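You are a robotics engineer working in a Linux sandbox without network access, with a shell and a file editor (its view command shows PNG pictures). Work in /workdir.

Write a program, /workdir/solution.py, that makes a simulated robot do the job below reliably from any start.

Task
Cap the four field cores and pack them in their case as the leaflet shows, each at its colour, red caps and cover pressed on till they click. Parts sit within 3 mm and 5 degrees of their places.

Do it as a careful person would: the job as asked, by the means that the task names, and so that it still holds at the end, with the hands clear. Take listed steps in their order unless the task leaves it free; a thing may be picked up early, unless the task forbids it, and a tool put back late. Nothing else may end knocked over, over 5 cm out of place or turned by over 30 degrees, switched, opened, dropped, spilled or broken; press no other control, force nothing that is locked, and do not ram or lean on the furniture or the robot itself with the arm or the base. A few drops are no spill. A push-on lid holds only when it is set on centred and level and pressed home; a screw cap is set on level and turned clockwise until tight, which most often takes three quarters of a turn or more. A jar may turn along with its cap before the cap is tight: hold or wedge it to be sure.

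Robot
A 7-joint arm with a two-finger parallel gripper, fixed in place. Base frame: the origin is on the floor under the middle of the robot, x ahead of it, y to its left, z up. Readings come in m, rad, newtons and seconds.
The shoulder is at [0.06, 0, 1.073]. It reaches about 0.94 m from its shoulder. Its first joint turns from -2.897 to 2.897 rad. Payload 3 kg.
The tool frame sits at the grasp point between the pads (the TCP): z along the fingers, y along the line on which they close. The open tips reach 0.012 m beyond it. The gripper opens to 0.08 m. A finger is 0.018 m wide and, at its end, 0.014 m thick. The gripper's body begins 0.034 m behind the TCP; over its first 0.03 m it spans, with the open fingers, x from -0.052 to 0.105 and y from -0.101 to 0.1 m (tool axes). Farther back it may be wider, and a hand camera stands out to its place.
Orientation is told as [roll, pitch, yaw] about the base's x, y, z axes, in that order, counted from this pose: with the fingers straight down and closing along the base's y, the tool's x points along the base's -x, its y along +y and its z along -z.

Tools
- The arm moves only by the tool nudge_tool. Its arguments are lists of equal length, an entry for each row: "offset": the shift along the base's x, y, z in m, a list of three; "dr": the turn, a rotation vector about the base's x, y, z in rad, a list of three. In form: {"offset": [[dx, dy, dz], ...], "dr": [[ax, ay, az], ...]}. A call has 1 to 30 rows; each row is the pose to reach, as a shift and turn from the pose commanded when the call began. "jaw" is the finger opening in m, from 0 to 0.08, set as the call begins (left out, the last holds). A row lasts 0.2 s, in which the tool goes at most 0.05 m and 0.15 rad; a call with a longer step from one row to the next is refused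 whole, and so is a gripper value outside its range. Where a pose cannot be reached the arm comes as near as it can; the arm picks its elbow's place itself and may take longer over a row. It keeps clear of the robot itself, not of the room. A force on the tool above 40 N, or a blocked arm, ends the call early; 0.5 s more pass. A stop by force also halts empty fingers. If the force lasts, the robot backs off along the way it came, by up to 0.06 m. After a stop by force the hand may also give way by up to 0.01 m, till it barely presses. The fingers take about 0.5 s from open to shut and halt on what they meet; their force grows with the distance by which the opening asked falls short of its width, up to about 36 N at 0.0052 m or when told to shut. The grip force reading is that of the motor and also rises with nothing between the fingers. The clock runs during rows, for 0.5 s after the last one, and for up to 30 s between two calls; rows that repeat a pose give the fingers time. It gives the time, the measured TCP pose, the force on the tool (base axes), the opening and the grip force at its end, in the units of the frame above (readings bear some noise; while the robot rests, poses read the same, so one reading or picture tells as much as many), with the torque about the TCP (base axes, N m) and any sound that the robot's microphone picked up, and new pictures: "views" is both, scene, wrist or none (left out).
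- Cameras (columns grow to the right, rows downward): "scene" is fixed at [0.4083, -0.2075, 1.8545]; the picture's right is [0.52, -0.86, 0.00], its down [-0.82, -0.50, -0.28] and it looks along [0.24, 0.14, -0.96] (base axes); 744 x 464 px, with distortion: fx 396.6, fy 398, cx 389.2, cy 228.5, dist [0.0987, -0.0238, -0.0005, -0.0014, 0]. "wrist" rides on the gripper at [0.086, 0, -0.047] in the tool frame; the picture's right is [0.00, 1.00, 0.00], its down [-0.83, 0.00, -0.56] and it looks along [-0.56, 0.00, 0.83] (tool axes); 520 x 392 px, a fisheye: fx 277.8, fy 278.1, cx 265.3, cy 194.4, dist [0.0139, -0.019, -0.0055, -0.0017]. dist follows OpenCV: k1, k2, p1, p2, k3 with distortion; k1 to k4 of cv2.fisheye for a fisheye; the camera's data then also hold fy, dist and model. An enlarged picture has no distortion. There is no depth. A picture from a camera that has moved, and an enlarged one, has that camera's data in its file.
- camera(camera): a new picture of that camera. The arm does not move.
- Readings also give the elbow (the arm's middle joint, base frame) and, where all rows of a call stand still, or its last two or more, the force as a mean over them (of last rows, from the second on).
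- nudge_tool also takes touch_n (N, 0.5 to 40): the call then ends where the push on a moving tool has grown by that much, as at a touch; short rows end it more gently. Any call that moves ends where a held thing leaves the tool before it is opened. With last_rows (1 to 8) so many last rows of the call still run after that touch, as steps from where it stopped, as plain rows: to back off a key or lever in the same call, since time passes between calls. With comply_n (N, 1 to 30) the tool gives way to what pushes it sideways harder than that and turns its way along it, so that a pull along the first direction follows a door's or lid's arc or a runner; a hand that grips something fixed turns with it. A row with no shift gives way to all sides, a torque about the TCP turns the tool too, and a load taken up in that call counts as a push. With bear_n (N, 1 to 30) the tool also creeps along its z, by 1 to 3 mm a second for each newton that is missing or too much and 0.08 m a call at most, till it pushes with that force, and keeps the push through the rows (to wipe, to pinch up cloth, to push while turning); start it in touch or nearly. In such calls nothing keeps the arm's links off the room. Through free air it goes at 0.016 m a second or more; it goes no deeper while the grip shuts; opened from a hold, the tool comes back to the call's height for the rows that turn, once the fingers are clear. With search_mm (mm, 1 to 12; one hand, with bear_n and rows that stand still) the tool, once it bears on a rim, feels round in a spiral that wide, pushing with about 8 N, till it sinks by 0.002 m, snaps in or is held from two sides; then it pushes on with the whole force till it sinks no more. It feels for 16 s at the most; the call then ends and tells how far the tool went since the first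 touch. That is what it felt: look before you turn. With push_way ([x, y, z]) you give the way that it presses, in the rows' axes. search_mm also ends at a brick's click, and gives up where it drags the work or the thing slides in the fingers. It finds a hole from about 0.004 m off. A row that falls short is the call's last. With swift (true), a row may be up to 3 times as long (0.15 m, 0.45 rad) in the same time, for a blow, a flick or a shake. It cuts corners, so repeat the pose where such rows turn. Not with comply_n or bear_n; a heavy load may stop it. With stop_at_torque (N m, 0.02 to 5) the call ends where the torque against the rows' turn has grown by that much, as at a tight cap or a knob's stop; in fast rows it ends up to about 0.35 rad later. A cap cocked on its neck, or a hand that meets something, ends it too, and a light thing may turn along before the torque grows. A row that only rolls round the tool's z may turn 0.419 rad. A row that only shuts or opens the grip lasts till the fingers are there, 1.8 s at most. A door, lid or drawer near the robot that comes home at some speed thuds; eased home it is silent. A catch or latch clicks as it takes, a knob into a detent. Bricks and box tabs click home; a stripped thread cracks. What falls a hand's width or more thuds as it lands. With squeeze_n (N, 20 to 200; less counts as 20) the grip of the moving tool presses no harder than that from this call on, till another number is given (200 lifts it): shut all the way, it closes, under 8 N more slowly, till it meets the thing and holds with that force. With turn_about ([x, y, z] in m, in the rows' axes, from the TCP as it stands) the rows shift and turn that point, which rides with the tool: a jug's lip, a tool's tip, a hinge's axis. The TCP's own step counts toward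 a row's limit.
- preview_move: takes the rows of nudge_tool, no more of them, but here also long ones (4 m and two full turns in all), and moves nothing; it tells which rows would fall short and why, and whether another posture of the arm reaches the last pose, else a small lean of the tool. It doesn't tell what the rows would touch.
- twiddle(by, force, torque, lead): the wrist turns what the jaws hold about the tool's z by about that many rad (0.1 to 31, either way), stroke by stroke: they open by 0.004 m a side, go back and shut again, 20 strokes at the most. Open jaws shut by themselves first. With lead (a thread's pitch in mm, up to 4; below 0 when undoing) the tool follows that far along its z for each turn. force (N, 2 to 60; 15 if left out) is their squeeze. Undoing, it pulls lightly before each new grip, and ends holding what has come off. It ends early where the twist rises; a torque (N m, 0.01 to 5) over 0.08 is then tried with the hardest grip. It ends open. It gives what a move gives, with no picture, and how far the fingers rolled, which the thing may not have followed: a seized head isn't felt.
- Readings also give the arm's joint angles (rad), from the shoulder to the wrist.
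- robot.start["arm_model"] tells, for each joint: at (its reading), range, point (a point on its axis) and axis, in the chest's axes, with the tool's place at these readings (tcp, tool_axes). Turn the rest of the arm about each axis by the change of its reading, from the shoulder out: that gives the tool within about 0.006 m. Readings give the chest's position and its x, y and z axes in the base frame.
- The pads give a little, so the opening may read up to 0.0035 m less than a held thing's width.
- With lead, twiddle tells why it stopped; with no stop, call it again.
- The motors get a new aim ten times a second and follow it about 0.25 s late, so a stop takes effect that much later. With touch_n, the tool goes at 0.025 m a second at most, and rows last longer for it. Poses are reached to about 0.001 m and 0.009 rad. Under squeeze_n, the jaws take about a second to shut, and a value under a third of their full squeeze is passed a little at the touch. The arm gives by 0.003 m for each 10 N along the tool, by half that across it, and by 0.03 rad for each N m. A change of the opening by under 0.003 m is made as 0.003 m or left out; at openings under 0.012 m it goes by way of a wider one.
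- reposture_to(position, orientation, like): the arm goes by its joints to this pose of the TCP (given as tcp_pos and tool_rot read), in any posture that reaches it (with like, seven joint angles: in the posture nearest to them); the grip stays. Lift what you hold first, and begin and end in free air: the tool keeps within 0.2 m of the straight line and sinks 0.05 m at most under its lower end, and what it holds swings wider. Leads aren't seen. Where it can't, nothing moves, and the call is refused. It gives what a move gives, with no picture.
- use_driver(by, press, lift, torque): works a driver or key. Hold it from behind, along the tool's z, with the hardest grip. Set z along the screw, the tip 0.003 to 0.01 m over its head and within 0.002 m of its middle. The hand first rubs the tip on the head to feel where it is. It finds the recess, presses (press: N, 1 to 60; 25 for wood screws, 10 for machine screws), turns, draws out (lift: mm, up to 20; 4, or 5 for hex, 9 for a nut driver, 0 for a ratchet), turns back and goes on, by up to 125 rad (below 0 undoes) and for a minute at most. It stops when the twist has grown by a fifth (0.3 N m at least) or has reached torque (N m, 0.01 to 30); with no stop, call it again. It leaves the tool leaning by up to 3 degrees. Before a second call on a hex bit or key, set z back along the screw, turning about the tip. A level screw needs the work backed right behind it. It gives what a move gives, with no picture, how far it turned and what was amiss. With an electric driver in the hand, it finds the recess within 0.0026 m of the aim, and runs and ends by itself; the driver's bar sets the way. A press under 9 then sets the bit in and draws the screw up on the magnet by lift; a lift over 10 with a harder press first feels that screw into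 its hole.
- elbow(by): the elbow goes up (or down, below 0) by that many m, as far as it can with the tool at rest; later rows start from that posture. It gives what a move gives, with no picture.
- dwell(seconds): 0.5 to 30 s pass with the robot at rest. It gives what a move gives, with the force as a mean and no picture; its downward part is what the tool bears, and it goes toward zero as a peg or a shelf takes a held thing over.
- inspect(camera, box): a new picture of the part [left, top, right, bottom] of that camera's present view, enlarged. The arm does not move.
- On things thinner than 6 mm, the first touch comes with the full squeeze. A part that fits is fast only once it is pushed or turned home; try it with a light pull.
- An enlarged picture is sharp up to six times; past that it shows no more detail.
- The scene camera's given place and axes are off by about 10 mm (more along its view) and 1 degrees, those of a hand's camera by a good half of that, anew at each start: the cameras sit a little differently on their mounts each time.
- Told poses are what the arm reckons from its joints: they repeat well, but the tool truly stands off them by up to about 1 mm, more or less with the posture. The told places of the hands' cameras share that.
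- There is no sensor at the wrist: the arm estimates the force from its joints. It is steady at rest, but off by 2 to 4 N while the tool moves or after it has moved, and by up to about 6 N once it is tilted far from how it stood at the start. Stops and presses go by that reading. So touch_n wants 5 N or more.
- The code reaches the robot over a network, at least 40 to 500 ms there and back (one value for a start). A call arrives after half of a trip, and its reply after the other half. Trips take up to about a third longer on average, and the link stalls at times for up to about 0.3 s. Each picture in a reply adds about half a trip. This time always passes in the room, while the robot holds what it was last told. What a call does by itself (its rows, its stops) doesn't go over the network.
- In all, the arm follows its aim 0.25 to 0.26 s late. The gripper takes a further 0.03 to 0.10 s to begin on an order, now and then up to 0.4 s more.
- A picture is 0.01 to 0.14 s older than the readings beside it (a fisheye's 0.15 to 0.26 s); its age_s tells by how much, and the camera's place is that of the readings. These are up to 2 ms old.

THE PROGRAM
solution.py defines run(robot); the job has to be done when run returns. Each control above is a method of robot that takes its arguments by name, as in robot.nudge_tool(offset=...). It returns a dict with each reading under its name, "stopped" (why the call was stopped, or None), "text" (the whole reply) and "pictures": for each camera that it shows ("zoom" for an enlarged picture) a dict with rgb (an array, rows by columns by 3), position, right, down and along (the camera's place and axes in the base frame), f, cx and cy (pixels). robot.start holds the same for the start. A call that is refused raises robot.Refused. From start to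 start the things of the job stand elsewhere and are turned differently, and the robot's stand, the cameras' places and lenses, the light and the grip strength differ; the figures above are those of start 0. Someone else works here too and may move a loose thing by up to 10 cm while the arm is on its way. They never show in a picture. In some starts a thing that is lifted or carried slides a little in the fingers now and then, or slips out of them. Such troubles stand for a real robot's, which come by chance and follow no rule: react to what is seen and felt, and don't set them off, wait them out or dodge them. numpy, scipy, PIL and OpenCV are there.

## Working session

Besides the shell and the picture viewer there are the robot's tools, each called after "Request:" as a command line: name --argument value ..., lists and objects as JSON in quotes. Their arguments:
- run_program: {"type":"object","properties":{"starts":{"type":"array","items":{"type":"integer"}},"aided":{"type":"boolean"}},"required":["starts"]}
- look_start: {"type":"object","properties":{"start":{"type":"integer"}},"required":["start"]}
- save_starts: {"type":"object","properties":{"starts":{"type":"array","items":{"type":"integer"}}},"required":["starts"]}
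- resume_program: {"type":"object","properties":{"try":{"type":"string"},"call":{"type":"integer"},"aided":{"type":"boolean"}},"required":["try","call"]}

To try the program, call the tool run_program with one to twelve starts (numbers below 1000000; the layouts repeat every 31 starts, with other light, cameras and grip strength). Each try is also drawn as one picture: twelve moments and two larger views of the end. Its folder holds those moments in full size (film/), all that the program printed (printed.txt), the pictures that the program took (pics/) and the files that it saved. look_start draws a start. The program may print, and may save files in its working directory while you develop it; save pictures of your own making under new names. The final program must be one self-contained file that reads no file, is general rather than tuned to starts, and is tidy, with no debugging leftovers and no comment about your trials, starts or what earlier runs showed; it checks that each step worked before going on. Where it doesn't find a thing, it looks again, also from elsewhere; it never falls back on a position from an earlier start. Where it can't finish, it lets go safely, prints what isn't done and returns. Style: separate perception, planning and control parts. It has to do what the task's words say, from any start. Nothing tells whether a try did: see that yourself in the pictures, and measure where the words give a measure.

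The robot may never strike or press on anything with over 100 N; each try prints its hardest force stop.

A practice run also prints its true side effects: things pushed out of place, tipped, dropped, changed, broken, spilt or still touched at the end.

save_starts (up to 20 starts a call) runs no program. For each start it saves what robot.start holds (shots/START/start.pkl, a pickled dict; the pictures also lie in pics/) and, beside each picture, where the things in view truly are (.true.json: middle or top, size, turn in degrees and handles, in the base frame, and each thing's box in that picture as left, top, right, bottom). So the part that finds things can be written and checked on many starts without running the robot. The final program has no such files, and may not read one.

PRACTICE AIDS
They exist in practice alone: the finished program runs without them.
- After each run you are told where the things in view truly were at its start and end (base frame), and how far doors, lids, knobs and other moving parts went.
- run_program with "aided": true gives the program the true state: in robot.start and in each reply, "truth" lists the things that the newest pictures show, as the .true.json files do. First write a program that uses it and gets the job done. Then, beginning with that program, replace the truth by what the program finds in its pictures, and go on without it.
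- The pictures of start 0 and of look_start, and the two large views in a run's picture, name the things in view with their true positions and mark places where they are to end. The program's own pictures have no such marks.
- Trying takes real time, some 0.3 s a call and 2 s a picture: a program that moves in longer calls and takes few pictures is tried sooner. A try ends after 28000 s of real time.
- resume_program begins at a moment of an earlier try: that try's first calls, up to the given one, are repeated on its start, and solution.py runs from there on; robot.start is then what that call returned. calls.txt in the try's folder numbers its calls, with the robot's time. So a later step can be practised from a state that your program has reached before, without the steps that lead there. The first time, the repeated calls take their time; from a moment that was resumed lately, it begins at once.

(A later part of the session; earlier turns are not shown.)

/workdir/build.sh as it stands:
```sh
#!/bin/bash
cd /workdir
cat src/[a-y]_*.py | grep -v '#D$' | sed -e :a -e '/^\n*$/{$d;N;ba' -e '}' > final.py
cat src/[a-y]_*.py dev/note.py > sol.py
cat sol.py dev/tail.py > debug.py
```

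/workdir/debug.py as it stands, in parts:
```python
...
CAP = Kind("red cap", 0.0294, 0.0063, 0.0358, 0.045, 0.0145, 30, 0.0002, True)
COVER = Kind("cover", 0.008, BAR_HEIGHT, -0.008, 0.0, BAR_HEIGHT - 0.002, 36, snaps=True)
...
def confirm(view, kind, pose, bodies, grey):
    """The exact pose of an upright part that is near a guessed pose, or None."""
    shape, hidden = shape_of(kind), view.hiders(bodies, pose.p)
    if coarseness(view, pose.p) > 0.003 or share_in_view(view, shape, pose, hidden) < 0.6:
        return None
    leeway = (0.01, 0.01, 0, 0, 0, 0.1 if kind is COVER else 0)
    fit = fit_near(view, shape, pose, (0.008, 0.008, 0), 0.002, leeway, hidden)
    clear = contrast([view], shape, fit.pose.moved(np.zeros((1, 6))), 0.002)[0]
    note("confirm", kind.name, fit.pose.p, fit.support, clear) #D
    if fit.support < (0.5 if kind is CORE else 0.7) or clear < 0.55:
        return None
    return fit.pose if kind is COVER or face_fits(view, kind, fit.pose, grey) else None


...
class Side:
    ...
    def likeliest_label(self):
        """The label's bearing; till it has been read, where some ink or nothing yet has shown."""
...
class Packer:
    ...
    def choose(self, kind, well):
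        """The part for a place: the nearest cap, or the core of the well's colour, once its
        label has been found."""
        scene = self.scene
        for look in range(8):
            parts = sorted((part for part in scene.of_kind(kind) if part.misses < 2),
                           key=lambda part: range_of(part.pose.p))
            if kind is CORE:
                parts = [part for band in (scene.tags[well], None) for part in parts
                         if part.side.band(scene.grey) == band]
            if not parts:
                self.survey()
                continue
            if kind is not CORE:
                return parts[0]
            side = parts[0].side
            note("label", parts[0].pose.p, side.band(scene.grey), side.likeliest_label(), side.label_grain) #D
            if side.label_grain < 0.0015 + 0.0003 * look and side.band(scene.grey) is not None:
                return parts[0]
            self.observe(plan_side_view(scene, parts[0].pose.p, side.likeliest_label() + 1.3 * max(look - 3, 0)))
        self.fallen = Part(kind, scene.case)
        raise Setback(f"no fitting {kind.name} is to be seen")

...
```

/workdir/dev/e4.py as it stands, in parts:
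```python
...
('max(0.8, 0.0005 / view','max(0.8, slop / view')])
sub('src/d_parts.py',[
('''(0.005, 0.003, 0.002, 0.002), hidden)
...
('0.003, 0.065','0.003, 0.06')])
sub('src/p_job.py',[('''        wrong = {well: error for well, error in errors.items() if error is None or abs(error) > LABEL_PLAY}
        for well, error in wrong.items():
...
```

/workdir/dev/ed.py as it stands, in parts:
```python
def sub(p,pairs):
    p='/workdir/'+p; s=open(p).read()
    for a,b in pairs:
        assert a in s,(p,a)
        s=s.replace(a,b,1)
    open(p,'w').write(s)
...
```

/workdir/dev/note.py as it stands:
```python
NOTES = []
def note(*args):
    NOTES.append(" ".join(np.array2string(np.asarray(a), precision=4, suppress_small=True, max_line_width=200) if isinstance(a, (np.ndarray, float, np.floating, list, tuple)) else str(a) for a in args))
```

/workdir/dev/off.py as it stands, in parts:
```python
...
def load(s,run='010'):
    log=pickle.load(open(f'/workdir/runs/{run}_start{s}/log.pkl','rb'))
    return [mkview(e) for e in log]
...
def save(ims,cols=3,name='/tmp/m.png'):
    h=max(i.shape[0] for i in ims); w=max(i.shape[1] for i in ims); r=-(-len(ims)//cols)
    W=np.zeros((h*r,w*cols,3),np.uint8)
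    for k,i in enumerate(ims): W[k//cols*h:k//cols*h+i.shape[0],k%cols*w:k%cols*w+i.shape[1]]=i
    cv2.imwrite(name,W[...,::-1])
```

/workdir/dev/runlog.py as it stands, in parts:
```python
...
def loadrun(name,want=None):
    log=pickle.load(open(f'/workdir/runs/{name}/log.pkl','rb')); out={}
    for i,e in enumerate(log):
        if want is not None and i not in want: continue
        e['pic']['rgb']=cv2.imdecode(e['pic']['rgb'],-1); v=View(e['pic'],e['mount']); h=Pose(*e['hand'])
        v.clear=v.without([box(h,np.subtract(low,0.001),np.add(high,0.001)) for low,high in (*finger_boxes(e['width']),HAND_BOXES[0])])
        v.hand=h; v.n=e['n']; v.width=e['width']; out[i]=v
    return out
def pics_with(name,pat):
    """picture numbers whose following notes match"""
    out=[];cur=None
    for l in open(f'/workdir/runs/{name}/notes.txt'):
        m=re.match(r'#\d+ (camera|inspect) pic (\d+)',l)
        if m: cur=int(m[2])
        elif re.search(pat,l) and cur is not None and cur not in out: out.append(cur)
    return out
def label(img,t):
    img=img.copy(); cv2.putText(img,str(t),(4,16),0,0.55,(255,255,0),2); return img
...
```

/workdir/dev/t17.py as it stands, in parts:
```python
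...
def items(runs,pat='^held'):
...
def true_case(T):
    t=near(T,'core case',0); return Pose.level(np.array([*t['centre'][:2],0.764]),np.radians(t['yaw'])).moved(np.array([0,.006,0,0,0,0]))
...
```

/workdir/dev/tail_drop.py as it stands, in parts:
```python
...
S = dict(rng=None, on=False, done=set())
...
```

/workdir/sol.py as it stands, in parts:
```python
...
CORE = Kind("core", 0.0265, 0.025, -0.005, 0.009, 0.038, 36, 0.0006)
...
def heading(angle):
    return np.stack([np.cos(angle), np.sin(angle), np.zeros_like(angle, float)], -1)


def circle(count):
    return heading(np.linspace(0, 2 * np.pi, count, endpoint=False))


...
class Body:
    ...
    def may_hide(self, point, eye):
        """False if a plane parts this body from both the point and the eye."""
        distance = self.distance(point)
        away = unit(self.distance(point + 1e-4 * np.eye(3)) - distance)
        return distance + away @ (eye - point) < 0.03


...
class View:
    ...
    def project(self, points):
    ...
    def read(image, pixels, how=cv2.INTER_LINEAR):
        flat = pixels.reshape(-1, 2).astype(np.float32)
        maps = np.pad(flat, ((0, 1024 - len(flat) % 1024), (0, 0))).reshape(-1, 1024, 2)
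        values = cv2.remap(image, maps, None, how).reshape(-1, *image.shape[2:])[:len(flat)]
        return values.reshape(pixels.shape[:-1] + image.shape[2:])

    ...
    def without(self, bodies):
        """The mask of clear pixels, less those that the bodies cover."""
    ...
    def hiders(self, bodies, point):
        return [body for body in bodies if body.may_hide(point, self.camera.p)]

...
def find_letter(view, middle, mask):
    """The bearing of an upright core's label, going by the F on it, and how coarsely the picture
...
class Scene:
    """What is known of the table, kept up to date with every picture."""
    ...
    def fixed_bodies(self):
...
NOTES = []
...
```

```bash
cd /workdir; ./build.sh; cd dev; cat > t50.py <<'EOF'
from runlog import *
name='024_start69'
V=loadrun(name,[54,57,58,59,63,79])
log=pickle.load(open(f'/workdir/runs/{name}/log.pkl','rb'))
ims=[]
for i,v in V.items():
    T=[t for t in log[i]['truth'] if t['name']=='field core' and np.linalg.norm(np.array(t['centre'])[:2]-[0.544,0.228])<0.01]
    if not T: continue
    m=np.array(T[0]['centre']); sol.NOTES.clear()
    r=find_letter(v,m,v.clear); print(i,m,T[0]['yaw'],r,sol.NOTES)
    sight=v.camera.p-m; b0=np.arctan2(sight[1],sight[0])
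    bearing,height=np.meshgrid(np.arange(b0-1.15,b0+1.15,np.radians(0.5)),np.arange(0.02,-0.02,-0.00025))
    px=v.project(m+CORE.radius*heading(bearing)+height[...,None]*Z)
    im=v.read(v.rgb,px); ims.append(label(np.clip(im*1.8,0,255).astype(np.uint8),i))
save(ims,3)
EOF
python3 t50.py; grep -n -E "pic (57|58|59|63)\b" -A14 ../runs/024_start69/notes.txt | grep -E "pic|letter|label|confirm core" | head -40
```

```text
54 [0.544 0.228 0.765] 43.0 (np.float64(-0.8022421020488001), array(0.0018)) ['letter -0.8022 0.7808']
57 [0.544 0.228 0.765] 43.0 (np.float64(-0.7971924101685363), array(0.0013)) ['letter -0.7972 0.8782']
58 [0.544 0.228 0.765] 43.0 (np.float64(-0.7971789093974263), array(0.0013)) ['letter -0.7972 0.8764']
59 [0.544 0.228 0.765] 43.0 (np.float64(-0.797182844960617), array(0.0013)) ['letter -0.7972 0.8782']
63 [0.544 0.228 0.765] 43.0 (np.float64(-0.8135378635113327), array(0.0022)) ['letter -0.8135 0.7312']
79 [0.544 0.228 0.765] 43.0 (np.float64(-0.8062736444781143), array(0.0014)) ['letter -0.8063 0.8756']
1060:#245 camera pic 57 
1067-confirm core [0.5443 0.2288 0.7652] 0.9429 0.8688
1069-confirm core [0.744  0.2462 0.7652] 0.1646 0.534
1070-confirm core [0.672  0.2274 0.7652] 0.311 0.5787
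1071-confirm core [0.48   0.0887 0.7652] 0.1078 0.338
1072-confirm core [0.5949 0.2472 0.7652] 0.1402 0.1275
1073-confirm core [0.3965 0.083  0.7652] 0.1781 0.2599
1074-confirm core [0.6356 0.2864 0.7652] 0.1646 0.2585
1082:#246 camera pic 58 
1089-confirm core [0.5443 0.2288 0.7652] 0.9528 0.8704
1091-confirm core [0.7442 0.2459 0.7652] 0.1772 0.5398
1092-confirm core [0.6718 0.2274 0.7652] 0.311 0.5772
1093-confirm core [0.4799 0.099  0.7652] 0.1899 0.286
1094-confirm core [0.595  0.2471 0.7652] 0.1402 0.1356
1095-confirm core [0.3975 0.0823 0.7652] 0.2345 0.2401
1096-confirm core [0.6353 0.2858 0.7652] 0.1524 0.2622
1105:#247 camera pic 59 
1112-confirm core [0.5442 0.2288 0.7652] 0.9333 0.8645
1114-confirm core [0.744  0.2462 0.7652] 0.1529 0.5319
1115-confirm core [0.6718 0.2275 0.7652] 0.2805 0.5778
1116-confirm core [0.4801 0.0887 0.7652] 0.1089 0.3395
1117-confirm core [0.5949 0.2471 0.7652] 0.1402 0.1286
1118-confirm core [0.3968 0.0831 0.7652] 0.1769 0.2477
1119-confirm core [0.6353 0.286  0.7652] 0.1951 0.2594
1204:#259 camera pic 63 
1211-confirm core [0.6367 0.2198 0.7652] 0.2206 0.4643
1212-confirm core [0.7055 0.2395 0.7652] 0.2946 0.4098
1213-confirm core [0.5439 0.2288 0.7652] 0.75 0.8197
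1215-confirm core [0.6825 0.1371 0.7652] 0.1524 0.5121
1216-confirm core [0.7538 0.1759 0.7652] 0.2195 0.3808
1217-confirm core [0.4051 0.1933 0.7652] 0.1098 0.3451
1218-confirm core [0.5374 0.2023 0.7652] 0.2073 0.3354
```

View /tmp/m.png

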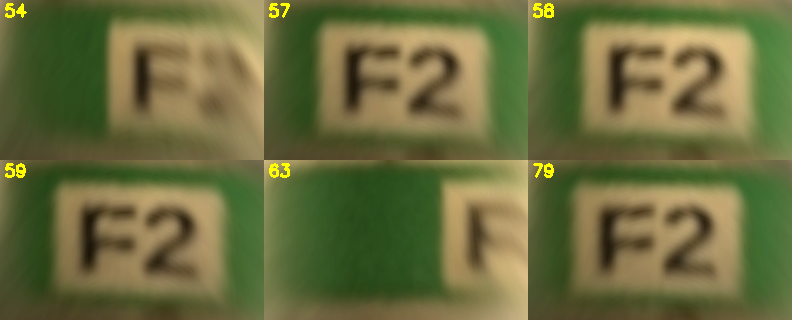

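```bash
cd /workdir/dev; cat t47.py | head -30; cat >> t50.py <<'EOF'
from t47 import true_case
v=V[57]; T=[t for e in log[:58][::-1] for t in e['truth'] if t['name']=='core case'][:1]
sc=Scene(true_case(T),0,0); m=np.array([0.544,0.228,0.765])
for b in sc.fixed_bodies():
    sol.NOTES.clear(); find_letter(v,m,v.without([b])); print(b.may_hide(m,v.camera.p),sol.NOTES)
im=v.rgb.copy(); im[v.without(v.hiders(sc.fixed_bodies(),m))==0]//=2; save([im],1)
EOF
python3 t50.py | tail -2
```

```text
from t39 import *
def scene_from(name,kind,me_p):
    log=pickle.load(open(f'/workdir/runs/{name}/log.pkl','rb'))
    T=[]
    for e in log[::-1]:
        for t in e['truth'] or []:
            if sum(u['name']==t['name'] for u in T)<(1 if t['name'] in('case cover','core case','leaflet') else 4) and not any(t['name']==u['name'] and np.linalg.norm(np.subtract(t['centre'],u['centre']))<0.008 for u in T): T.append(t)
    sc=Scene(true_case(T),0,0); me=near(T,NAME[kind],me_p)
    for t in T:
        if t['name']=='leaflet':
            sc.leaflet=Pose.level([*t['centre'][:2],0.74],np.radians(t['yaw'])).moved(np.array([0,-0.0675,0,0,0,0]))
        for k in NAME:
            if t['name']==NAME[k] and t is not me:
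                c=np.array(t['centre'])+(k is COVER)*0.04*Z; P=Pose.level(c,np.radians(t['yaw']))
                if c[2]>0.74+k.half+0.01: sc.seated.append(Part(k,sc.case.inverse()@P))
                else: sc.loose.append(Part(k,P))
    sc.ground+=[np.array(t['centre']) for t in log[0]['truth']+log[3]['truth']+log[2]['truth']+log[1]['truth'] if t['name']!='leaflet']
    return sc
def chain(sc,kind,f):
    for step in range(3):
        t0=time.time(); part=Part(kind,f,fallen=True); sc.loose.append(part)
        try:
            g=plan_grasp(sc,part,None,0); print('  ',sol.NOTES[-1],'%.1fs'%(time.time()-t0))
            if g.room<TIGHT:
                o,k=find_blocker(sc,part,0); print('   blocker',o and o.kind.name,'%.1fs'%(time.time()-t0))
                if o: sc.loose.remove(o); g=plan_grasp(sc,part,None,0); print('  ',sol.NOTES[-1])
            sc.loose.remove(part)
            if g.room<-0.001: return
            held=hand_pose(g.stance).inverse()@f
            s=plan_parking(sc,kind,held,g.stance,g.rest); print('  ',sol.NOTES[-1],np.round(wrist_of(s)[1:],2),'%.1fs'%(time.time()-t0))
False ['letter -0.7972 0.8782']
False ['letter -0.7972 0.8782']
```

View /tmp/m.png

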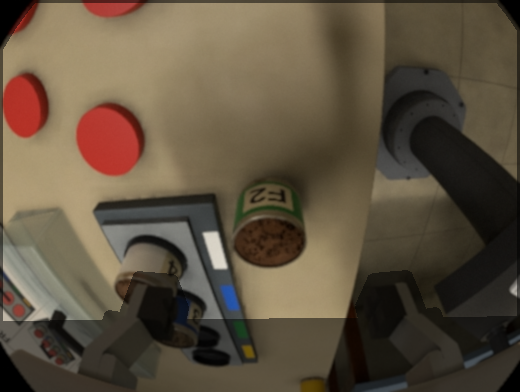

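```bash
cd /workdir/dev; sed -n 880,1135p ../runs/024_start69/notes.txt | grep -v -E "^confirm .* 0\.[0-4][0-9]* 0\.[0-9]+$" | grep -v "^spot" | cut -c1-170 | grep -E "^#|label|letter|fallen|SETB|DROP|face|votes" | tail -70
```

```text
label [0.6086 0.1562 0.7652] 1 0. inf
#220 t510 2 {} -> [0.5402 0.3877 0.8784] [ 0.005 -0.002  2.356] w 0.08 F [2. 1. 0.] q [ 0.86  0.47 -0.19  1.96  0.13  0.73 -1.76]   
#221 t513 10 {} -> [0.6541 0.1562 0.8784] [-0.002 -0.002  3.136] w 0.08 F [ 1.  2. -1.] q [ 0.39  0.46 -0.13  1.97  0.09  0.72 -2.94]   
#222 camera pic 50 
face core [0.6082 0.1562 0.7652] 0.4162 0.079
letter -0.3156 0.8294
face red cap [0.6824 0.2596 0.7465] 1.0743 0.0072
face red cap [0.78   0.284  0.7465] 1.1024 0.0089
face red cap [0.7413 0.1494 0.7465] 0.7212 0.0746
label [0.6086 0.1562 0.7652] 1 -0.3156 0.0017
#223 t516 6 {} -> [0.6084 0.1559 0.8787] [ 0.001  0.005 -2.761] w 0.08 F [1. 2. 0.] q [ 0.34  0.35 -0.06  2.15  0.03  0.64 -3.27]   
#224 t517 2 {} -> [0.6084 0.1562 0.8544] [ 0.001  0.002 -2.761] w 0.08 F [0. 1. 1.] q [ 0.33  0.4  -0.05  2.15  0.03  0.6  -3.27]   
#225 camera pic 51 
face core [0.6083 0.1557 0.7652] 0.4466 0.1132
letter 0.2881 0.4233
face red cap [0.6826 0.2593 0.7465] 0.8842 0.0207
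#226 t520 3 {'jaw': 0.069} -> [0.6078 0.1558 0.8103] [ 0.001  0.002 -2.761] w 0.069 F [ 0.  2. -0.] q [ 0.35  0.49 -0.06  2.14  0.06  0.51 -3.29]   
#227 inspect pic 52 
#228 t523 10 {'touch_n': 7} -> [0.6084 0.155  0.7782] [ 0.001  0.002 -2.761] w 0.069 F [ 1.  2. -0.] q [ 0.33  0.57 -0.05  2.12  0.06  0.45 -3.29]   
#229 t525 4 {'jaw': 0.0, 'squeeze_n': 36} -> [0.6083 0.1551 0.7783] [ 0.003  0.002 -2.761] w 0.0532 F [ 1.  3. -0.] q [ 0.34  0.57 -0.05  2.12  0.06  0.45 -3.28]   
#230 t526 4 {} -> [0.6085 0.1556 0.8384] [ 0.003  0.002 -2.761] w 0.0532 F [ 2.  1. -2.] q [ 0.33  0.43 -0.05  2.15  0.03  0.56 -3.27]   
#231 t529 16 {} -> [0.5113 0.2623 0.8384] [ 0.005 -0.002  2.8  ] w 0. F [-0.  2.  1.] q [ 0.67  0.33 -0.14  2.32  0.09  0.5  -2.34]  stopped in row 8: the held thing left
#232 t531 4 {'jaw': 0.08} -> [0.5112 0.2624 0.8383] [ 0.003 -0.004  2.801] w 0.08 F [0. 2. 0.] q [ 0.67  0.33 -0.14  2.32  0.09  0.5  -2.34]   
SETBACK a core slipped out of the fingers
SETBACK a core is astray
#233 t532 3 {} -> [0.5113 0.2619 0.8987] [ 0.003 -0.004  2.801] w 0.08 F [1. 2. 0.] q [ 0.67  0.2  -0.14  2.32  0.05  0.64 -2.31]   
#234 t536 17 {} -> [0.4779 0.2669 0.8982] [ 0.002 -0.002  1.191] w 0.08 F [2. 2. 1.] q [ 0.82  0.13 -0.24  2.41  0.06  0.6  -0.67]   
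#235 t540 16 {} -> [0.4507 0.2708 0.8982] [ 0.    0.   -0.14] w 0.08 F [ 1.  1. -1.] q [ 0.9   0.09 -0.29  2.48  0.04  0.58  0.71]   
#236 camera pic 53 
#237 t547 24 {} -> [0.534  0.2055 0.898 ] [0.002 0.    1.953] w 0.08 F [ 1.  1. -0.] q [ 0.66  0.19 -0.25  2.34  0.08  0.63 -1.6 ]   
#238 camera pic 54 
face red cap [0.6826 0.2598 0.7465] 1.0901 0.0057
face red cap [0.7804 0.2848 0.7465] 1.1863 0.0045
#239 t553 22 {} -> [0.5359 0.3226 0.8983] [ 0.005 -0.002 -2.423] w 0.08 F [1. 2. 0.] q [ 0.54  0.32  0.06  2.13 -0.04  0.7  -3.24]   
#240 camera pic 55 
face red cap [0.6828 0.2591 0.7465] 1.1115 0.0114
fallen core [0.5442 0.2286 0.7659] [ 0.0004 -0.0038  1.    ] 0.5998 992 0.4414
votes [0.796  0.8598 0.5421]
votes [0.796  0.8598 0.5421]
votes [0.796  0.8598 0.5421]
votes [0.796  0.8598 0.5421]
votes [0.796  0.8598 0.5421]
label [0.5442 0.2286 0.7652] None 0.0349 inf
#241 t581 9 {} -> [0.5895 0.2298 0.8988] [-0.002 -0.003 -3.107] w 0.08 F [0. 2. 0.] q [ 0.51  0.33 -0.1   2.12  0.06  0.7  -2.81]   
#242 t582 2 {} -> [0.5895 0.23   0.8781] [-0.002 -0.003 -3.107] w 0.08 F [ 3.  1. -1.] q [ 0.51  0.37 -0.1   2.12  0.06  0.66 -2.81]   
#243 camera pic 56 
face core [0.544  0.2284 0.7652] 0.4183 0.1409
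letter -0.2439 0.3283
face red cap [0.6825 0.2591 0.7465] 0.6552 0.0147
label [0.544  0.2284 0.7652] 1 5.4105 inf
#244 t587 11 {} -> [0.5732 0.1936 0.878 ] [-0.002 -0.002  2.265] w 0.08 F [1. 1. 0.] q [ 0.64  0.31 -0.27  2.23  0.14  0.62 -2.  ]   
#245 camera pic 57 
face core [0.5443 0.2288 0.7652] 0.4002 0.1098
letter -0.2264 0.4137
face red cap [0.6827 0.2597 0.7465] 1.0998 0.0076
label [0.5443 0.2288 0.7652] 1 5.4105 inf
#246 camera pic 58 
face core [0.5443 0.2288 0.7652] 0.4066 0.111
letter -0.2264 0.4168
face red cap [0.6827 0.2597 0.7465] 1.0947 0.0081
face red cap [0.78   0.2845 0.7465] 1.1706 0.0048
label [0.5443 0.2288 0.7652] 1 5.4105 inf
#247 camera pic 59 
face core [0.5442 0.2288 0.7652] 0.4057 0.1108
letter -0.2262 0.4216
face red cap [0.6827 0.2597 0.7465] 1.1016 0.0073
face red cap [0.7801 0.2847 0.7465] 1.1803 0.0048
label [0.5442 0.2288 0.7652] 1 5.4105 inf
#248 t594 15 {} -> [0.5856 0.2477 0.8784] [ 0.005  0.    -2.714] w 0.08 F [1. 0. 1.] q [ 0.49  0.37 -0.04  2.11  0.02  0.66 -3.14]   
#249 camera pic 60 
```

```bash
cd /workdir/dev; cat >> t50.py <<'EOF'
for m in ([0.5443,0.2288,0.7652],[0.544,0.228,0.765]):
    sol.NOTES.clear(); find_letter(v,np.array(m),v.clear); print(sol.NOTES)
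print([(t['name'],t['centre']) for t in log[57]['truth']])
EOF
python3 t50.py | tail -3; grep -n -E "leaflet" ../runs/024_start69/notes.txt | awk '$(NF-1)>0.6 && $NF>35' | tail -20; grep -n -E "^face (core|foot)" ../runs/024_start69/notes.txt | awk -F'[][ ]+' '{printf "%s %.2f %.2f\n",$2,$(NF-4),$(NF-3)}' | sort | uniq -c
```

```text
['letter -0.8287 0.8768']
['letter -0.7972 0.8782']
[('foot cap', [0.594, 0.333, 0.764]), ('field core', [0.156, 0.536, 0.765]), ('foot cap', [0.54, 0.387, 0.764]), ('field core', [0.544, 0.228, 0.765]), ('foot cap', [0.432, 0.494, 0.764]), ('field core', [0.54, 0.387, 0.784]), ('foot cap', [0.486, 0.44, 0.764]), ('field core', [0.594, 0.333, 0.784]), ('top cap', [0.682, 0.259, 0.746]), ('top cap', [0.741, 0.149, 0.746]), ('top cap', [0.779, 0.284, 0.746]), ('top cap', [0.84, 0.206, 0.746]), ('case cover', [0.624, 0.521, 0.786]), ('core case', [0.509, 0.409, 0.752])]
24:leaflet [0.6583 0.6454 0.7402] -0.7865 0.9091 44
69:leaflet [0.6591 0.6476 0.7402] -0.7875 0.8696 46
1348:leaflet [0.6564 0.6443 0.7402] -0.7864 0.6714 70
1363:leaflet [0.6592 0.6491 0.7402] -0.7848 0.8305 59
1375:leaflet [0.6605 0.65   0.7402] -0.7926 0.76 50
      6 core 0.16 0.54
      1 core 0.21 0.65
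      6 core 0.27 0.48
      4 core 0.36 0.59
      4 core 0.44 0.29
     10 core 0.54 0.23
     10 core 0.61 0.16
      5 core 0.68 0.08
      5 foot 0.21 0.65
      5 foot 0.31 0.57
      6 foot 0.37 0.72
      1 foot 0.43 0.67
      5 foot 0.49 0.69
```

```bash
cd /workdir/dev; head -1070 ../runs/024_start69/notes.txt | grep -n -E "^confirm (cover|foot|red)" | awk '$(NF-1)>=0.7 && $NF>=0.55' | awk -F'[][ ]+' '{printf "%s %.2f %.2f\n",$2,$(NF-4),$(NF-3)}' | sort | uniq -c;  head -1070 ../runs/024_start69/notes.txt | grep -n -E "^(fallen|DROP|SETBACK|took|best park|pickup)" | cut -c1-150
```

```text
      1 cover 0.43 0.22
      2 cover 0.62 0.52
      3 cover 0.63 0.52
      5 foot 0.21 0.65
      5 foot 0.31 0.57
      6 foot 0.37 0.72
      1 foot 0.43 0.67
      5 foot 0.49 0.69
     14 red 0.68 0.26
      7 red 0.74 0.15
      8 red 0.78 0.28
      3 red 0.84 0.21
289:took [0.0002 0.0001 0.0104] 0.058
345:took [-0.0003  0.      0.0108] 0.0578
394:took [-0.0002  0.0004  0.0104] 0.0576
439:took [-0.0009 -0.0037  0.0146] 0.0581
440:SETBACK a foot cap has to be taken anew
441:best park [ 0.4277  0.6714  0.7623 -0.0354 -0.3172  2.706 ] 0.02
477:took [-0.0003 -0.0001  0.0109] 0.0576
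585:took [ 0.0005 -0.0003  0.0129] 0.0532
678:took [0.0002 0.0001 0.0132] 0.0532
689:DROP core [0.5307 0.3641 0.8434]
692:SETBACK a core slipped out of the fingers
693:SETBACK a core is astray
734:fallen core [0.5342 0.3653 0.7981] [0.0005 0.0002 1.    ] 0.6717 853 0.5693
740:pickup core [ 0.5342  0.3653  0.8111 -0.0002  0.0005  2.4848] 0.012 -0.012 0.
741:pickup core [ 0.5342  0.3653  0.8111 -0.0002  0.0005  2.4848] 0.012 -0.012 0.
748:took [-0.0001 -0.      0.0134] 0.053
749:best park [0.4443 0.2902 0.7785 0.0018 0.002  2.5743] 0.02
758:SETBACK a core is astray
793:fallen core [0.4446 0.2913 0.7657] [0.0117 0.0018 0.9999] 0.6918 996 0.4612
905:took [-0.0002  0.0003  0.0133] 0.0532
984:took [ 0.     -0.0002  0.0131] 0.0532
991:SETBACK a core slipped out of the fingers
992:SETBACK a core is astray
1033:fallen core [0.5442 0.2286 0.7659] [ 0.0004 -0.0038  1.    ] 0.5998 992 0.4414
```

```bash
cd /workdir/dev; grep -n -E "^confirm cover \[0\.4[23]" ../runs/024_start69/notes.txt; python3 - <<'EOF'
from runlog import *
name='024_start69'
P=pics_with(name,r'confirm cover \[0\.4[23]\d* +0\.2[12]'); print(P)
ims=[]
for i,v in loadrun(name,P[:4]).items():
    im=v.rgb.copy(); c=v.project(np.array([0.43,0.22,0.826])); cv2.circle(im,tuple(np.int32(c)),8,(0,255,0),1); ims.append(label(im,i))
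save(ims,2)
EOF
cd ../runs; for r in 01[6789]_* 02*; do grep -E "^confirm cover" $r/notes.txt | awk '$(NF-1)>=0.7 && $NF>=0.55' | awk -F'[][ ]+' -v r=$r '{k=sprintf("%.1f %.1f",$(NF-4),$(NF-3)); n[k]++; s[k]=s[k]" "$(NF-1)"/"$NF} END{for(k in n) print r,k,n[k],substr(s[k],1,60)}'; done | awk '$4<3'
```

```text
189:confirm cover [0.4228 0.5649 0.8262] 0.1818 0.2227
507:confirm cover [0.4311 0.5001 0.8262] 0.1739 0.3466
833:confirm cover [0.421  0.4249 0.8262] 0.1616 0.3046
851:confirm cover [0.4217 0.2641 0.8262] 0.2323 0.1876
885:confirm cover [0.4277 0.1958 0.8262] 0.4059 0.4634
1000:confirm cover [0.4385 0.0465 0.8262] 0.5462 0.5792
1010:confirm cover [0.4289 0.2175 0.8262] 0.7402 0.7529
1156:confirm cover [0.4232 0.2224 0.8262] 0.1538 0.1029
1246:confirm cover [0.4389 0.4705 0.8262] 0.1864 0.2116
1308:confirm cover [0.433  0.4697 0.8262] 0.2245 0.1887
1403:confirm cover [0.4381 0.4289 0.8262] 0.1667 0.4605
1664:confirm cover [0.4218 0.4673 0.8262] 0.2012 0.2189
1675:confirm cover [0.4257 0.5541 0.8262] 0.1683 0.3343
1704:confirm cover [0.4268 0.5529 0.8262] 0.1546 0.2461
[54, 61]
016_start23 0.4 0.3 1  0.7733/0.8408
016_start26 0.6 0.6 1  0.9677/1.
016_start30 0.6 0.6 1  0.9688/1.
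017_start41 0.4 0.4 1  0.7527/0.6079
018_start52 0.5 0.4 2  0.913/1. 0.8161/0.9999
018_start52 0.4 0.3 1  0.7527/0.7066
018_start53 0.5 0.3 1  0.7849/0.6558
018_start56 0.4 0.0 1  0.7007/0.682
018_start56 0.4 0.3 1  0.9/0.809
018_start57 0.3 0.4 1  0.7019/0.7273
019_start62 0.4 -0.0 1  0.7135/0.6784
019_start62 0.5 0.0 1  0.7091/0.7485
019_start62 0.6 -0.0 1  0.7312/0.75
019_start63 0.1 0.3 1  0.7836/0.7612
019_start63 0.0 0.4 1  0.7076/0.7132
019_start65 0.1 0.4 1  0.8063/0.8716
019_start66 0.5 0.4 1  0.7419/0.6858
019_start66 0.4 0.4 1  0.74/0.8278
019_start69 0.2 0.5 1  0.7152/0.6989
019_start69 0.5 0.8 1  0.7019/0.6455
024_start62 0.3 -0.2 1  0.7162/0.6905
024_start62 0.4 0.2 1  0.7556/0.8261
024_start62 0.6 -0.0 1  0.7527/0.7481
024_start63 0.2 0.3 2  0.7027/0.6516 0.7073/0.688
024_start64 0.3 0.2 1  0.7239/0.7776
024_start66 0.5 0.2 1  0.7718/0.7692
024_start66 0.5 0.4 1  0.7419/0.6747
024_start69 0.3 0.4 1  0.7212/0.6472
024_start69 0.4 0.2 1  0.7402/0.7529grep: 020_start64/notes.txt: No such file or directory
grep: 022_start64/notes.txt: No such file or directory
grep: 023_start64/notes.txt: No such file or directory
```

View /tmp/m.png

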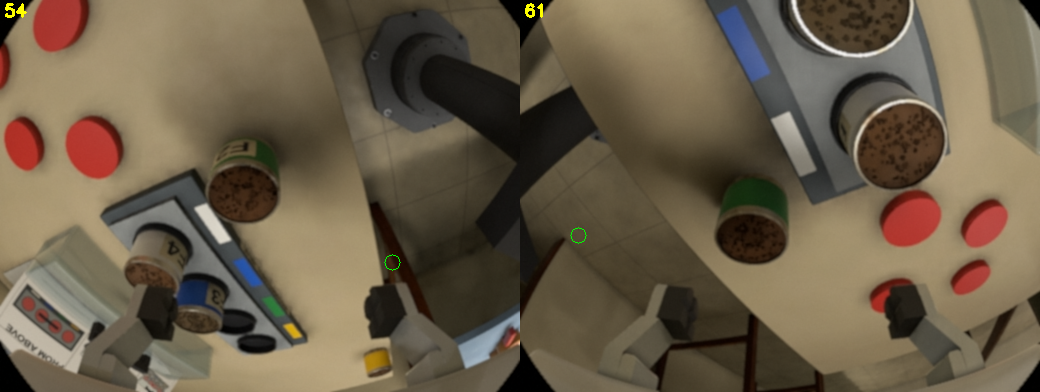

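```bash
cd /workdir/dev; cat > t51.py <<'EOF'
import re,glob,pickle,numpy as np,os
T,F=[],[]
for r in sorted(glob.glob('../runs/01[6789]_*')+glob.glob('../runs/02*')):
    if not os.path.exists(r+'/notes.txt'): continue
    log=pickle.load(open(r+'/log.pkl','rb'))
    C=np.array([t['centre'] for e in log for t in e['truth'] or [] if t['name']=='case cover'])
    if not len(C): continue
    for l in open(r+'/notes.txt'):
        m=re.match(r'#\d+ (camera|inspect) pic (\d+)',l)
        if m: cur=int(m[2])
        if l.startswith('confirm cover'):
            x=np.array(re.findall(r'-?\d+\.?\d*(?:e-?\d+)?',l),float)
            if x[3]>=0.7 and x[4]>=0.55:
                d=np.linalg.norm(C[:,:2]-x[:2],axis=1).min()
                (T if d<0.015 else F).append((x[3],x[4],d,r[-11:],cur))
t=np.array([x[:2] for x in T]); print(len(t),np.percentile(t,[0,1,3,10,50],axis=0).round(2))
for f in sorted(F,key=lambda f:-f[1]): print(np.round(f[:3],2),*f[3:])
EOF
python3 t51.py
```

```text
618 [[0.7  0.82]
 [0.71 0.92]
 [0.74 0.96]
 [0.82 0.99]
 [0.93 1.  ]]
[0.81 0.87 0.47] 019_start65 39
[0.83 0.85 0.38] 019_start63 262
[0.77 0.84 0.21] 016_start23 9
[0.74 0.83 0.22] 019_start66 43
[0.76 0.83 0.43] 024_start62 55
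[0.78 0.82 0.38] 019_start63 145
[0.9  0.81 0.22] 018_start56 9
[0.71 0.79 0.38] 024_start63 217
[0.72 0.79 0.38] 019_start63 91
[0.75 0.78 0.38] 019_start63 253
[0.72 0.78 0.22] 024_start64 54
[0.77 0.77 0.39] 024_start66 40
[0.71 0.76 0.38] 024_start63 181
[0.78 0.76 0.51] 019_start63 118
[0.75 0.76 0.38] 024_start63 100
[0.74 0.75 0.36] 024_start69 54
[0.73 0.75 0.17] 019_start62 9
[0.71 0.75 0.32] 019_start62 20
[0.75 0.75 0.17] 024_start62 9
[0.72 0.75 0.38] 019_start63 136
[0.7  0.73 0.39] 018_start57 30
[0.76 0.72 0.38] 019_start63 100
[0.73 0.72 0.38] 024_start63 136
[0.71 0.71 0.51] 019_start63 79
[0.75 0.71 0.19] 018_start52 9
[0.72 0.7  0.41] 019_start69 60
[0.72 0.69 0.48] 024_start62 40
[0.71 0.69 0.34] 024_start63 113
[0.74 0.69 0.2 ] 019_start66 9
[0.7  0.68 0.37] 018_start56 38
[0.71 0.68 0.36] 019_start62 25
[0.74 0.67 0.2 ] 024_start66 9
[0.78 0.66 0.19] 018_start53 9
[0.7  0.65 0.36] 024_start63 69
[0.72 0.65 0.37] 024_start69 67
[0.7  0.65 0.29] 019_start69 59
[0.75 0.61 0.05] 017_start41 9
```

```bash
cd /workdir/dev; cat > t52.py <<'EOF'
import re,glob,pickle,numpy as np,os,sys
NM={'foot cap':'foot cap','core':'field core','red cap':'top cap'}
T={k:[] for k in NM}; F={k:[] for k in NM}
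num=lambda l:np.array(re.findall(r'-?\d+\.?\d*(?:e-?\d+)?',l),float)
for r in sorted(sum([glob.glob('../runs/'+p+'_*') for p in sys.argv[1:]],[])):
    if not os.path.exists(r+'/notes.txt'): continue
    log=pickle.load(open(r+'/log.pkl','rb')); prev=None
    for l in open(r+'/notes.txt'):
        m=re.match(r'#\d+ (camera|inspect) pic (\d+)',l)
        if m: cur=int(m[2])
        for k in NM:
            if l.startswith('face '+k):
                x=num(l); c=num(prev)
                ok={'foot cap':abs(x[3])<0.2,'red cap':x[3]>0.5,'core':0.06<x[3]<0.7 and x[4]>0.025}[k]
                if not ok: continue
                tr=[t for e in (log[:9] if cur<12 else log[cur:cur+1]) for t in e['truth'] or []]
                if not tr: continue
                C=np.array([t['centre'] for t in tr if t['name']==NM[k]]+[[9,9,9]])
                d=np.linalg.norm(C-x[:3],axis=1).min()
                o=min(tr,key=lambda t:np.linalg.norm(np.subtract(t['centre'],x[:3])))
                (T if d<0.012 else F)[k].append((c[3],c[4],x[3],x[4],d,np.linalg.norm(np.subtract(o['centre'],x[:3])),o['name'],o.get('tilt'),r[-11:],cur))
        prev=l
for k in NM:
    t=np.array([x[:4] for x in T[k]]); print(k,len(t),np.percentile(t,[0,1,3,10,50,99],axis=0).round(2).T.tolist())
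    for f in sorted(F[k],key=lambda f:-f[1])[:25]: print('   ',np.round(f[:6],2),*f[6:])
EOF
python3 t52.py 016 017 018 019 021 024
```

```text
foot cap 966 [[0.73, 0.86, 0.92, 0.98, 1.0, 1.0], [0.61, 0.81, 0.9, 0.97, 1.0, 1.0], [-0.0, 0.01, 0.01, 0.02, 0.03, 0.08], [0.01, 0.01, 0.02, 0.02, 0.05, 0.24]]
    [1.   1.   0.01 0.07 0.04 0.04] foot cap 0 018_start59 10
    [1.   1.   0.03 0.17 0.03 0.03] foot cap 0 018_start61 10
    [1.   0.99 0.01 0.03 0.09 0.07] field core 0 018_start59 11
    [0.92 0.94 0.04 0.06 0.02 0.02] foot cap 0 018_start53 25
    [0.86 0.77 0.06 0.06 0.07 0.07] foot cap 0 018_start61 11
core 1628 [[0.51, 0.52, 0.64, 0.71, 0.84, 1.0], [0.57, 0.63, 0.66, 0.72, 0.85, 0.99], [0.2, 0.21, 0.21, 0.22, 0.34, 0.44], [0.03, 0.03, 0.04, 0.05, 0.09, 0.19]]
    [0.81 0.79 0.35 0.07 0.03 0.03] field core 0 017_start43 30
red cap 2413 [[0.7, 0.75, 0.87, 0.98, 1.0, 1.0], [0.55, 0.56, 0.58, 0.62, 0.84, 1.0], [0.56, 0.72, 0.77, 0.83, 1.05, 1.31], [0.0, 0.0, 0.0, 0.0, 0.01, 0.12]]
    [0.97 0.99 1.17 0.02 0.01 0.01] top cap 0 017_start44 50
```

```bash
cd /workdir/dev; cat > t53.py <<'EOF'
import re,glob,pickle,numpy as np,os,sys
NM={'foot cap':'foot cap','core':'field core','red cap':'top cap'}
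num=lambda l:np.array(re.findall(r'-?\d+\.?\d*(?:e-?\d+)?',l),float)
bad=[]
for r in sorted(sum([glob.glob('../runs/'+p+'_*') for p in sys.argv[1:]],[])):
    if not os.path.exists(r+'/notes.txt'): continue
    log=pickle.load(open(r+'/log.pkl','rb')); S={k:[] for k in NM}
    for l in open(r+'/notes.txt'):
        m=re.match(r'#\d+ (camera|inspect) pic (\d+)',l)
        if m: cur=int(m[2])
        for k in NM:
            if l.startswith('confirm '+k):
                x=num(l)
                tr=[t for e in (log[:9] if cur<12 else log[cur:cur+1]) for t in e['truth'] or []]
                C=np.array([t['centre'] for t in tr if t['name']==NM[k]]+[[9,9,9]])
                d=np.linalg.norm(C-x[:3],axis=1).min()
                if d<0.004: S[k].append(x[3:5])
                elif d>0.02 and k=='red cap' and x[3]>0.6 and x[4]>0.3: bad.append((x[3:5],r[-11:],cur))
    print(r[-11:],*[f"{k}: n{len(v)} {np.percentile(v,[10,50],axis=0).round(2).T.tolist()}" for k,v in S.items() if v])
print(bad)
EOF
python3 t53.py 016 017 018
```

```text
016_start23 foot cap: n20 [[0.98, 1.0], [0.97, 1.0]] core: n36 [[0.71, 0.81], [0.72, 0.86]] red cap: n43 [[0.88, 1.0], [0.51, 0.8]]
016_start26 foot cap: n22 [[0.96, 1.0], [0.98, 1.0]] core: n21 [[0.66, 0.85], [0.7, 0.85]] red cap: n42 [[0.99, 1.0], [0.77, 0.95]]
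016_start28 foot cap: n24 [[0.97, 1.0], [0.99, 1.0]] core: n23 [[0.71, 0.84], [0.74, 0.87]] red cap: n30 [[0.95, 1.0], [0.71, 0.92]]
016_start29 foot cap: n24 [[1.0, 1.0], [0.96, 1.0]] core: n27 [[0.72, 0.81], [0.71, 0.86]] red cap: n36 [[0.94, 1.0], [0.68, 0.91]]
016_start30 foot cap: n22 [[0.98, 1.0], [0.99, 1.0]] core: n31 [[0.72, 0.83], [0.73, 0.88]] red cap: n47 [[0.97, 1.0], [0.65, 0.86]]
016_start37 foot cap: n23 [[0.99, 1.0], [0.99, 1.0]] core: n22 [[0.78, 0.87], [0.72, 0.88]] red cap: n30 [[0.97, 1.0], [0.64, 0.91]]
017_start40 foot cap: n22 [[0.97, 1.0], [0.94, 0.99]] core: n28 [[0.68, 0.77], [0.71, 0.82]] red cap: n36 [[0.91, 1.0], [0.58, 0.87]]
017_start41 foot cap: n24 [[0.97, 1.0], [0.98, 0.99]] core: n29 [[0.67, 0.83], [0.65, 0.79]] red cap: n39 [[0.87, 1.0], [0.66, 0.9]]
017_start42 foot cap: n21 [[0.99, 1.0], [1.0, 1.0]] core: n30 [[0.73, 0.86], [0.74, 0.86]] red cap: n39 [[0.98, 1.0], [0.8, 0.95]]
017_start43 foot cap: n25 [[0.98, 1.0], [0.97, 1.0]] core: n31 [[0.68, 0.76], [0.58, 0.82]] red cap: n39 [[0.71, 0.99], [0.61, 0.84]]
017_start44 foot cap: n21 [[1.0, 1.0], [0.96, 1.0]] core: n26 [[0.72, 0.84], [0.74, 0.86]] red cap: n35 [[0.82, 1.0], [0.66, 0.9]]
017_start45 foot cap: n18 [[0.95, 1.0], [0.94, 1.0]] core: n29 [[0.71, 0.79], [0.76, 0.86]] red cap: n41 [[0.97, 1.0], [0.65, 0.88]]
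017_start46 foot cap: n27 [[0.98, 1.0], [0.98, 1.0]] core: n29 [[0.73, 0.82], [0.72, 0.83]] red cap: n27 [[0.93, 1.0], [0.61, 0.86]]
017_start47 foot cap: n21 [[0.95, 1.0], [0.99, 1.0]] core: n26 [[0.65, 0.82], [0.68, 0.8]] red cap: n36 [[0.98, 1.0], [0.72, 0.91]]
017_start48 foot cap: n28 [[0.96, 1.0], [0.96, 1.0]] core: n33 [[0.7, 0.82], [0.69, 0.85]] red cap: n36 [[0.97, 1.0], [0.65, 0.89]]
017_start49 foot cap: n22 [[1.0, 1.0], [1.0, 1.0]] core: n117 [[0.79, 0.85], [0.83, 0.87]] red cap: n215 [[0.99, 1.0], [0.93, 0.98]]
017_start50 foot cap: n19 [[1.0, 1.0], [0.98, 1.0]] core: n34 [[0.73, 0.83], [0.77, 0.88]] red cap: n35 [[0.97, 1.0], [0.68, 0.9]]
017_start51 foot cap: n26 [[0.98, 1.0], [0.98, 1.0]] core: n31 [[0.76, 0.84], [0.75, 0.86]] red cap: n53 [[0.98, 1.0], [0.74, 0.92]]
018_start52 foot cap: n25 [[0.99, 1.0], [1.0, 1.0]] core: n19 [[0.77, 0.87], [0.75, 0.83]] red cap: n18 [[1.0, 1.0], [0.68, 0.85]]
018_start53 foot cap: n21 [[1.0, 1.0], [0.97, 1.0]] core: n33 [[0.76, 0.83], [0.76, 0.85]] red cap: n18 [[0.97, 1.0], [0.64, 0.75]]
018_start54 foot cap: n20 [[0.99, 1.0], [1.0, 1.0]] core: n38 [[0.74, 0.85], [0.78, 0.89]] red cap: n36 [[1.0, 1.0], [0.72, 0.9]]
018_start55 foot cap: n22 [[1.0, 1.0], [0.98, 1.0]] core: n26 [[0.73, 0.86], [0.76, 0.88]] red cap: n29 [[0.98, 1.0], [0.68, 0.93]]
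018_start56 foot cap: n20 [[0.99, 1.0], [0.99, 1.0]] core: n31 [[0.66, 0.8], [0.71, 0.81]] red cap: n40 [[0.94, 1.0], [0.6, 0.89]]
018_start57 foot cap: n21 [[1.0, 1.0], [0.98, 1.0]] core: n62 [[0.75, 0.86], [0.8, 0.89]] red cap: n70 [[0.99, 1.0], [0.79, 0.98]]
018_start58 foot cap: n22 [[0.99, 1.0], [0.95, 1.0]] core: n29 [[0.69, 0.81], [0.75, 0.85]] red cap: n40 [[0.98, 1.0], [0.72, 0.93]]
018_start59 foot cap: n25 [[0.99, 1.0], [0.97, 1.0]] core: n28 [[0.75, 0.86], [0.73, 0.85]] red cap: n30 [[1.0, 1.0], [0.73, 0.87]]
018_start60 foot cap: n31 [[0.99, 1.0], [0.99, 1.0]] core: n24 [[0.81, 0.83], [0.79, 0.9]] red cap: n20 [[1.0, 1.0], [0.7, 0.85]]
018_start61 foot cap: n26 [[0.87, 1.0], [0.85, 0.99]] core: n25 [[0.71, 0.8], [0.74, 0.84]] red cap: n31 [[0.79, 1.0], [0.49, 0.72]]
[]
```

```bash
cd /workdir/dev; cat ed.py; python3 - <<'EOF'
from ed import *
sub('d_parts.py','''    if fit.support < (0.5 if kind is CORE else 0.7) or clear < 0.55:
        return None''','''    if fit.support < (0.5 if kind is CORE else 0.7) or clear < {CAP: 0.4, COVER: 0.9}.get(kind, 0.55):
        return None''')
sub('p_job.py','''        for look in range(8):
            parts = sorted(''','''        for look, askew in enumerate((0, 0, 0.3, -0.4, 1.3, 2.6, 3.9, 5.2)):
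            parts = sorted(''')
sub('p_job.py','side.likeliest_label() + 1.3 * max(look - 3, 0)','side.likeliest_label() + askew')
EOF
cd ..; ./build.sh; sed -i 's/^CHANCE = .*/CHANCE = {FOOT: 0.0, CORE: 0.15, CAP: 0.6, COVER: 1.0}/' dev/tail_drop.py; cat debug.py dev/tail_drop.py > solution.py; python3 -c "import solution"
```

```text
def sub(p,pairs):
    p='/workdir/'+p; s=open(p).read()
    for a,b in pairs:
        assert a in s,(p,a)
        s=s.replace(a,b,1)
    open(p,'w').write(s)
def between(p,a,b,new):
    p='/workdir/'+p; s=open(p).read(); i=s.index(a); j=s.index(b,i) if b else len(s)
    open(p,'w').write(s[:i]+new+s[j:])Traceback (most recent call last):
  File "<stdin>", line 2, in <module>
TypeError: sub() takes 2 positional arguments but 3 were given
```

```bash
cd /workdir/dev; python3 - <<'EOF'
from ed import *
sub('src/d_parts.py',[('''    if fit.support < (0.5 if kind is CORE else 0.7) or clear < 0.55:
        return None''','''    if fit.support < (0.5 if kind is CORE else 0.7) or clear < {CAP: 0.4, COVER: 0.9}.get(kind, 0.55):
        return None''')])
sub('src/p_job.py',[('''        for look in range(8):
            parts = sorted(''','''        for look, askew in enumerate((0, 0, 0.3, -0.4, 1.3, 2.6, 3.9, 5.2)):
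            parts = sorted('''),('side.likeliest_label() + 1.3 * max(look - 3, 0)','side.likeliest_label() + askew')])
EOF
cd ..; ./build.sh; cat debug.py dev/tail_drop.py > solution.py; python3 -c "import solution"; grep CHANCE dev/tail_drop.py | head -1
```

```text
CHANCE = {FOOT: 0.0, CORE: 0.15, CAP: 0.6, COVER: 1.0}
```

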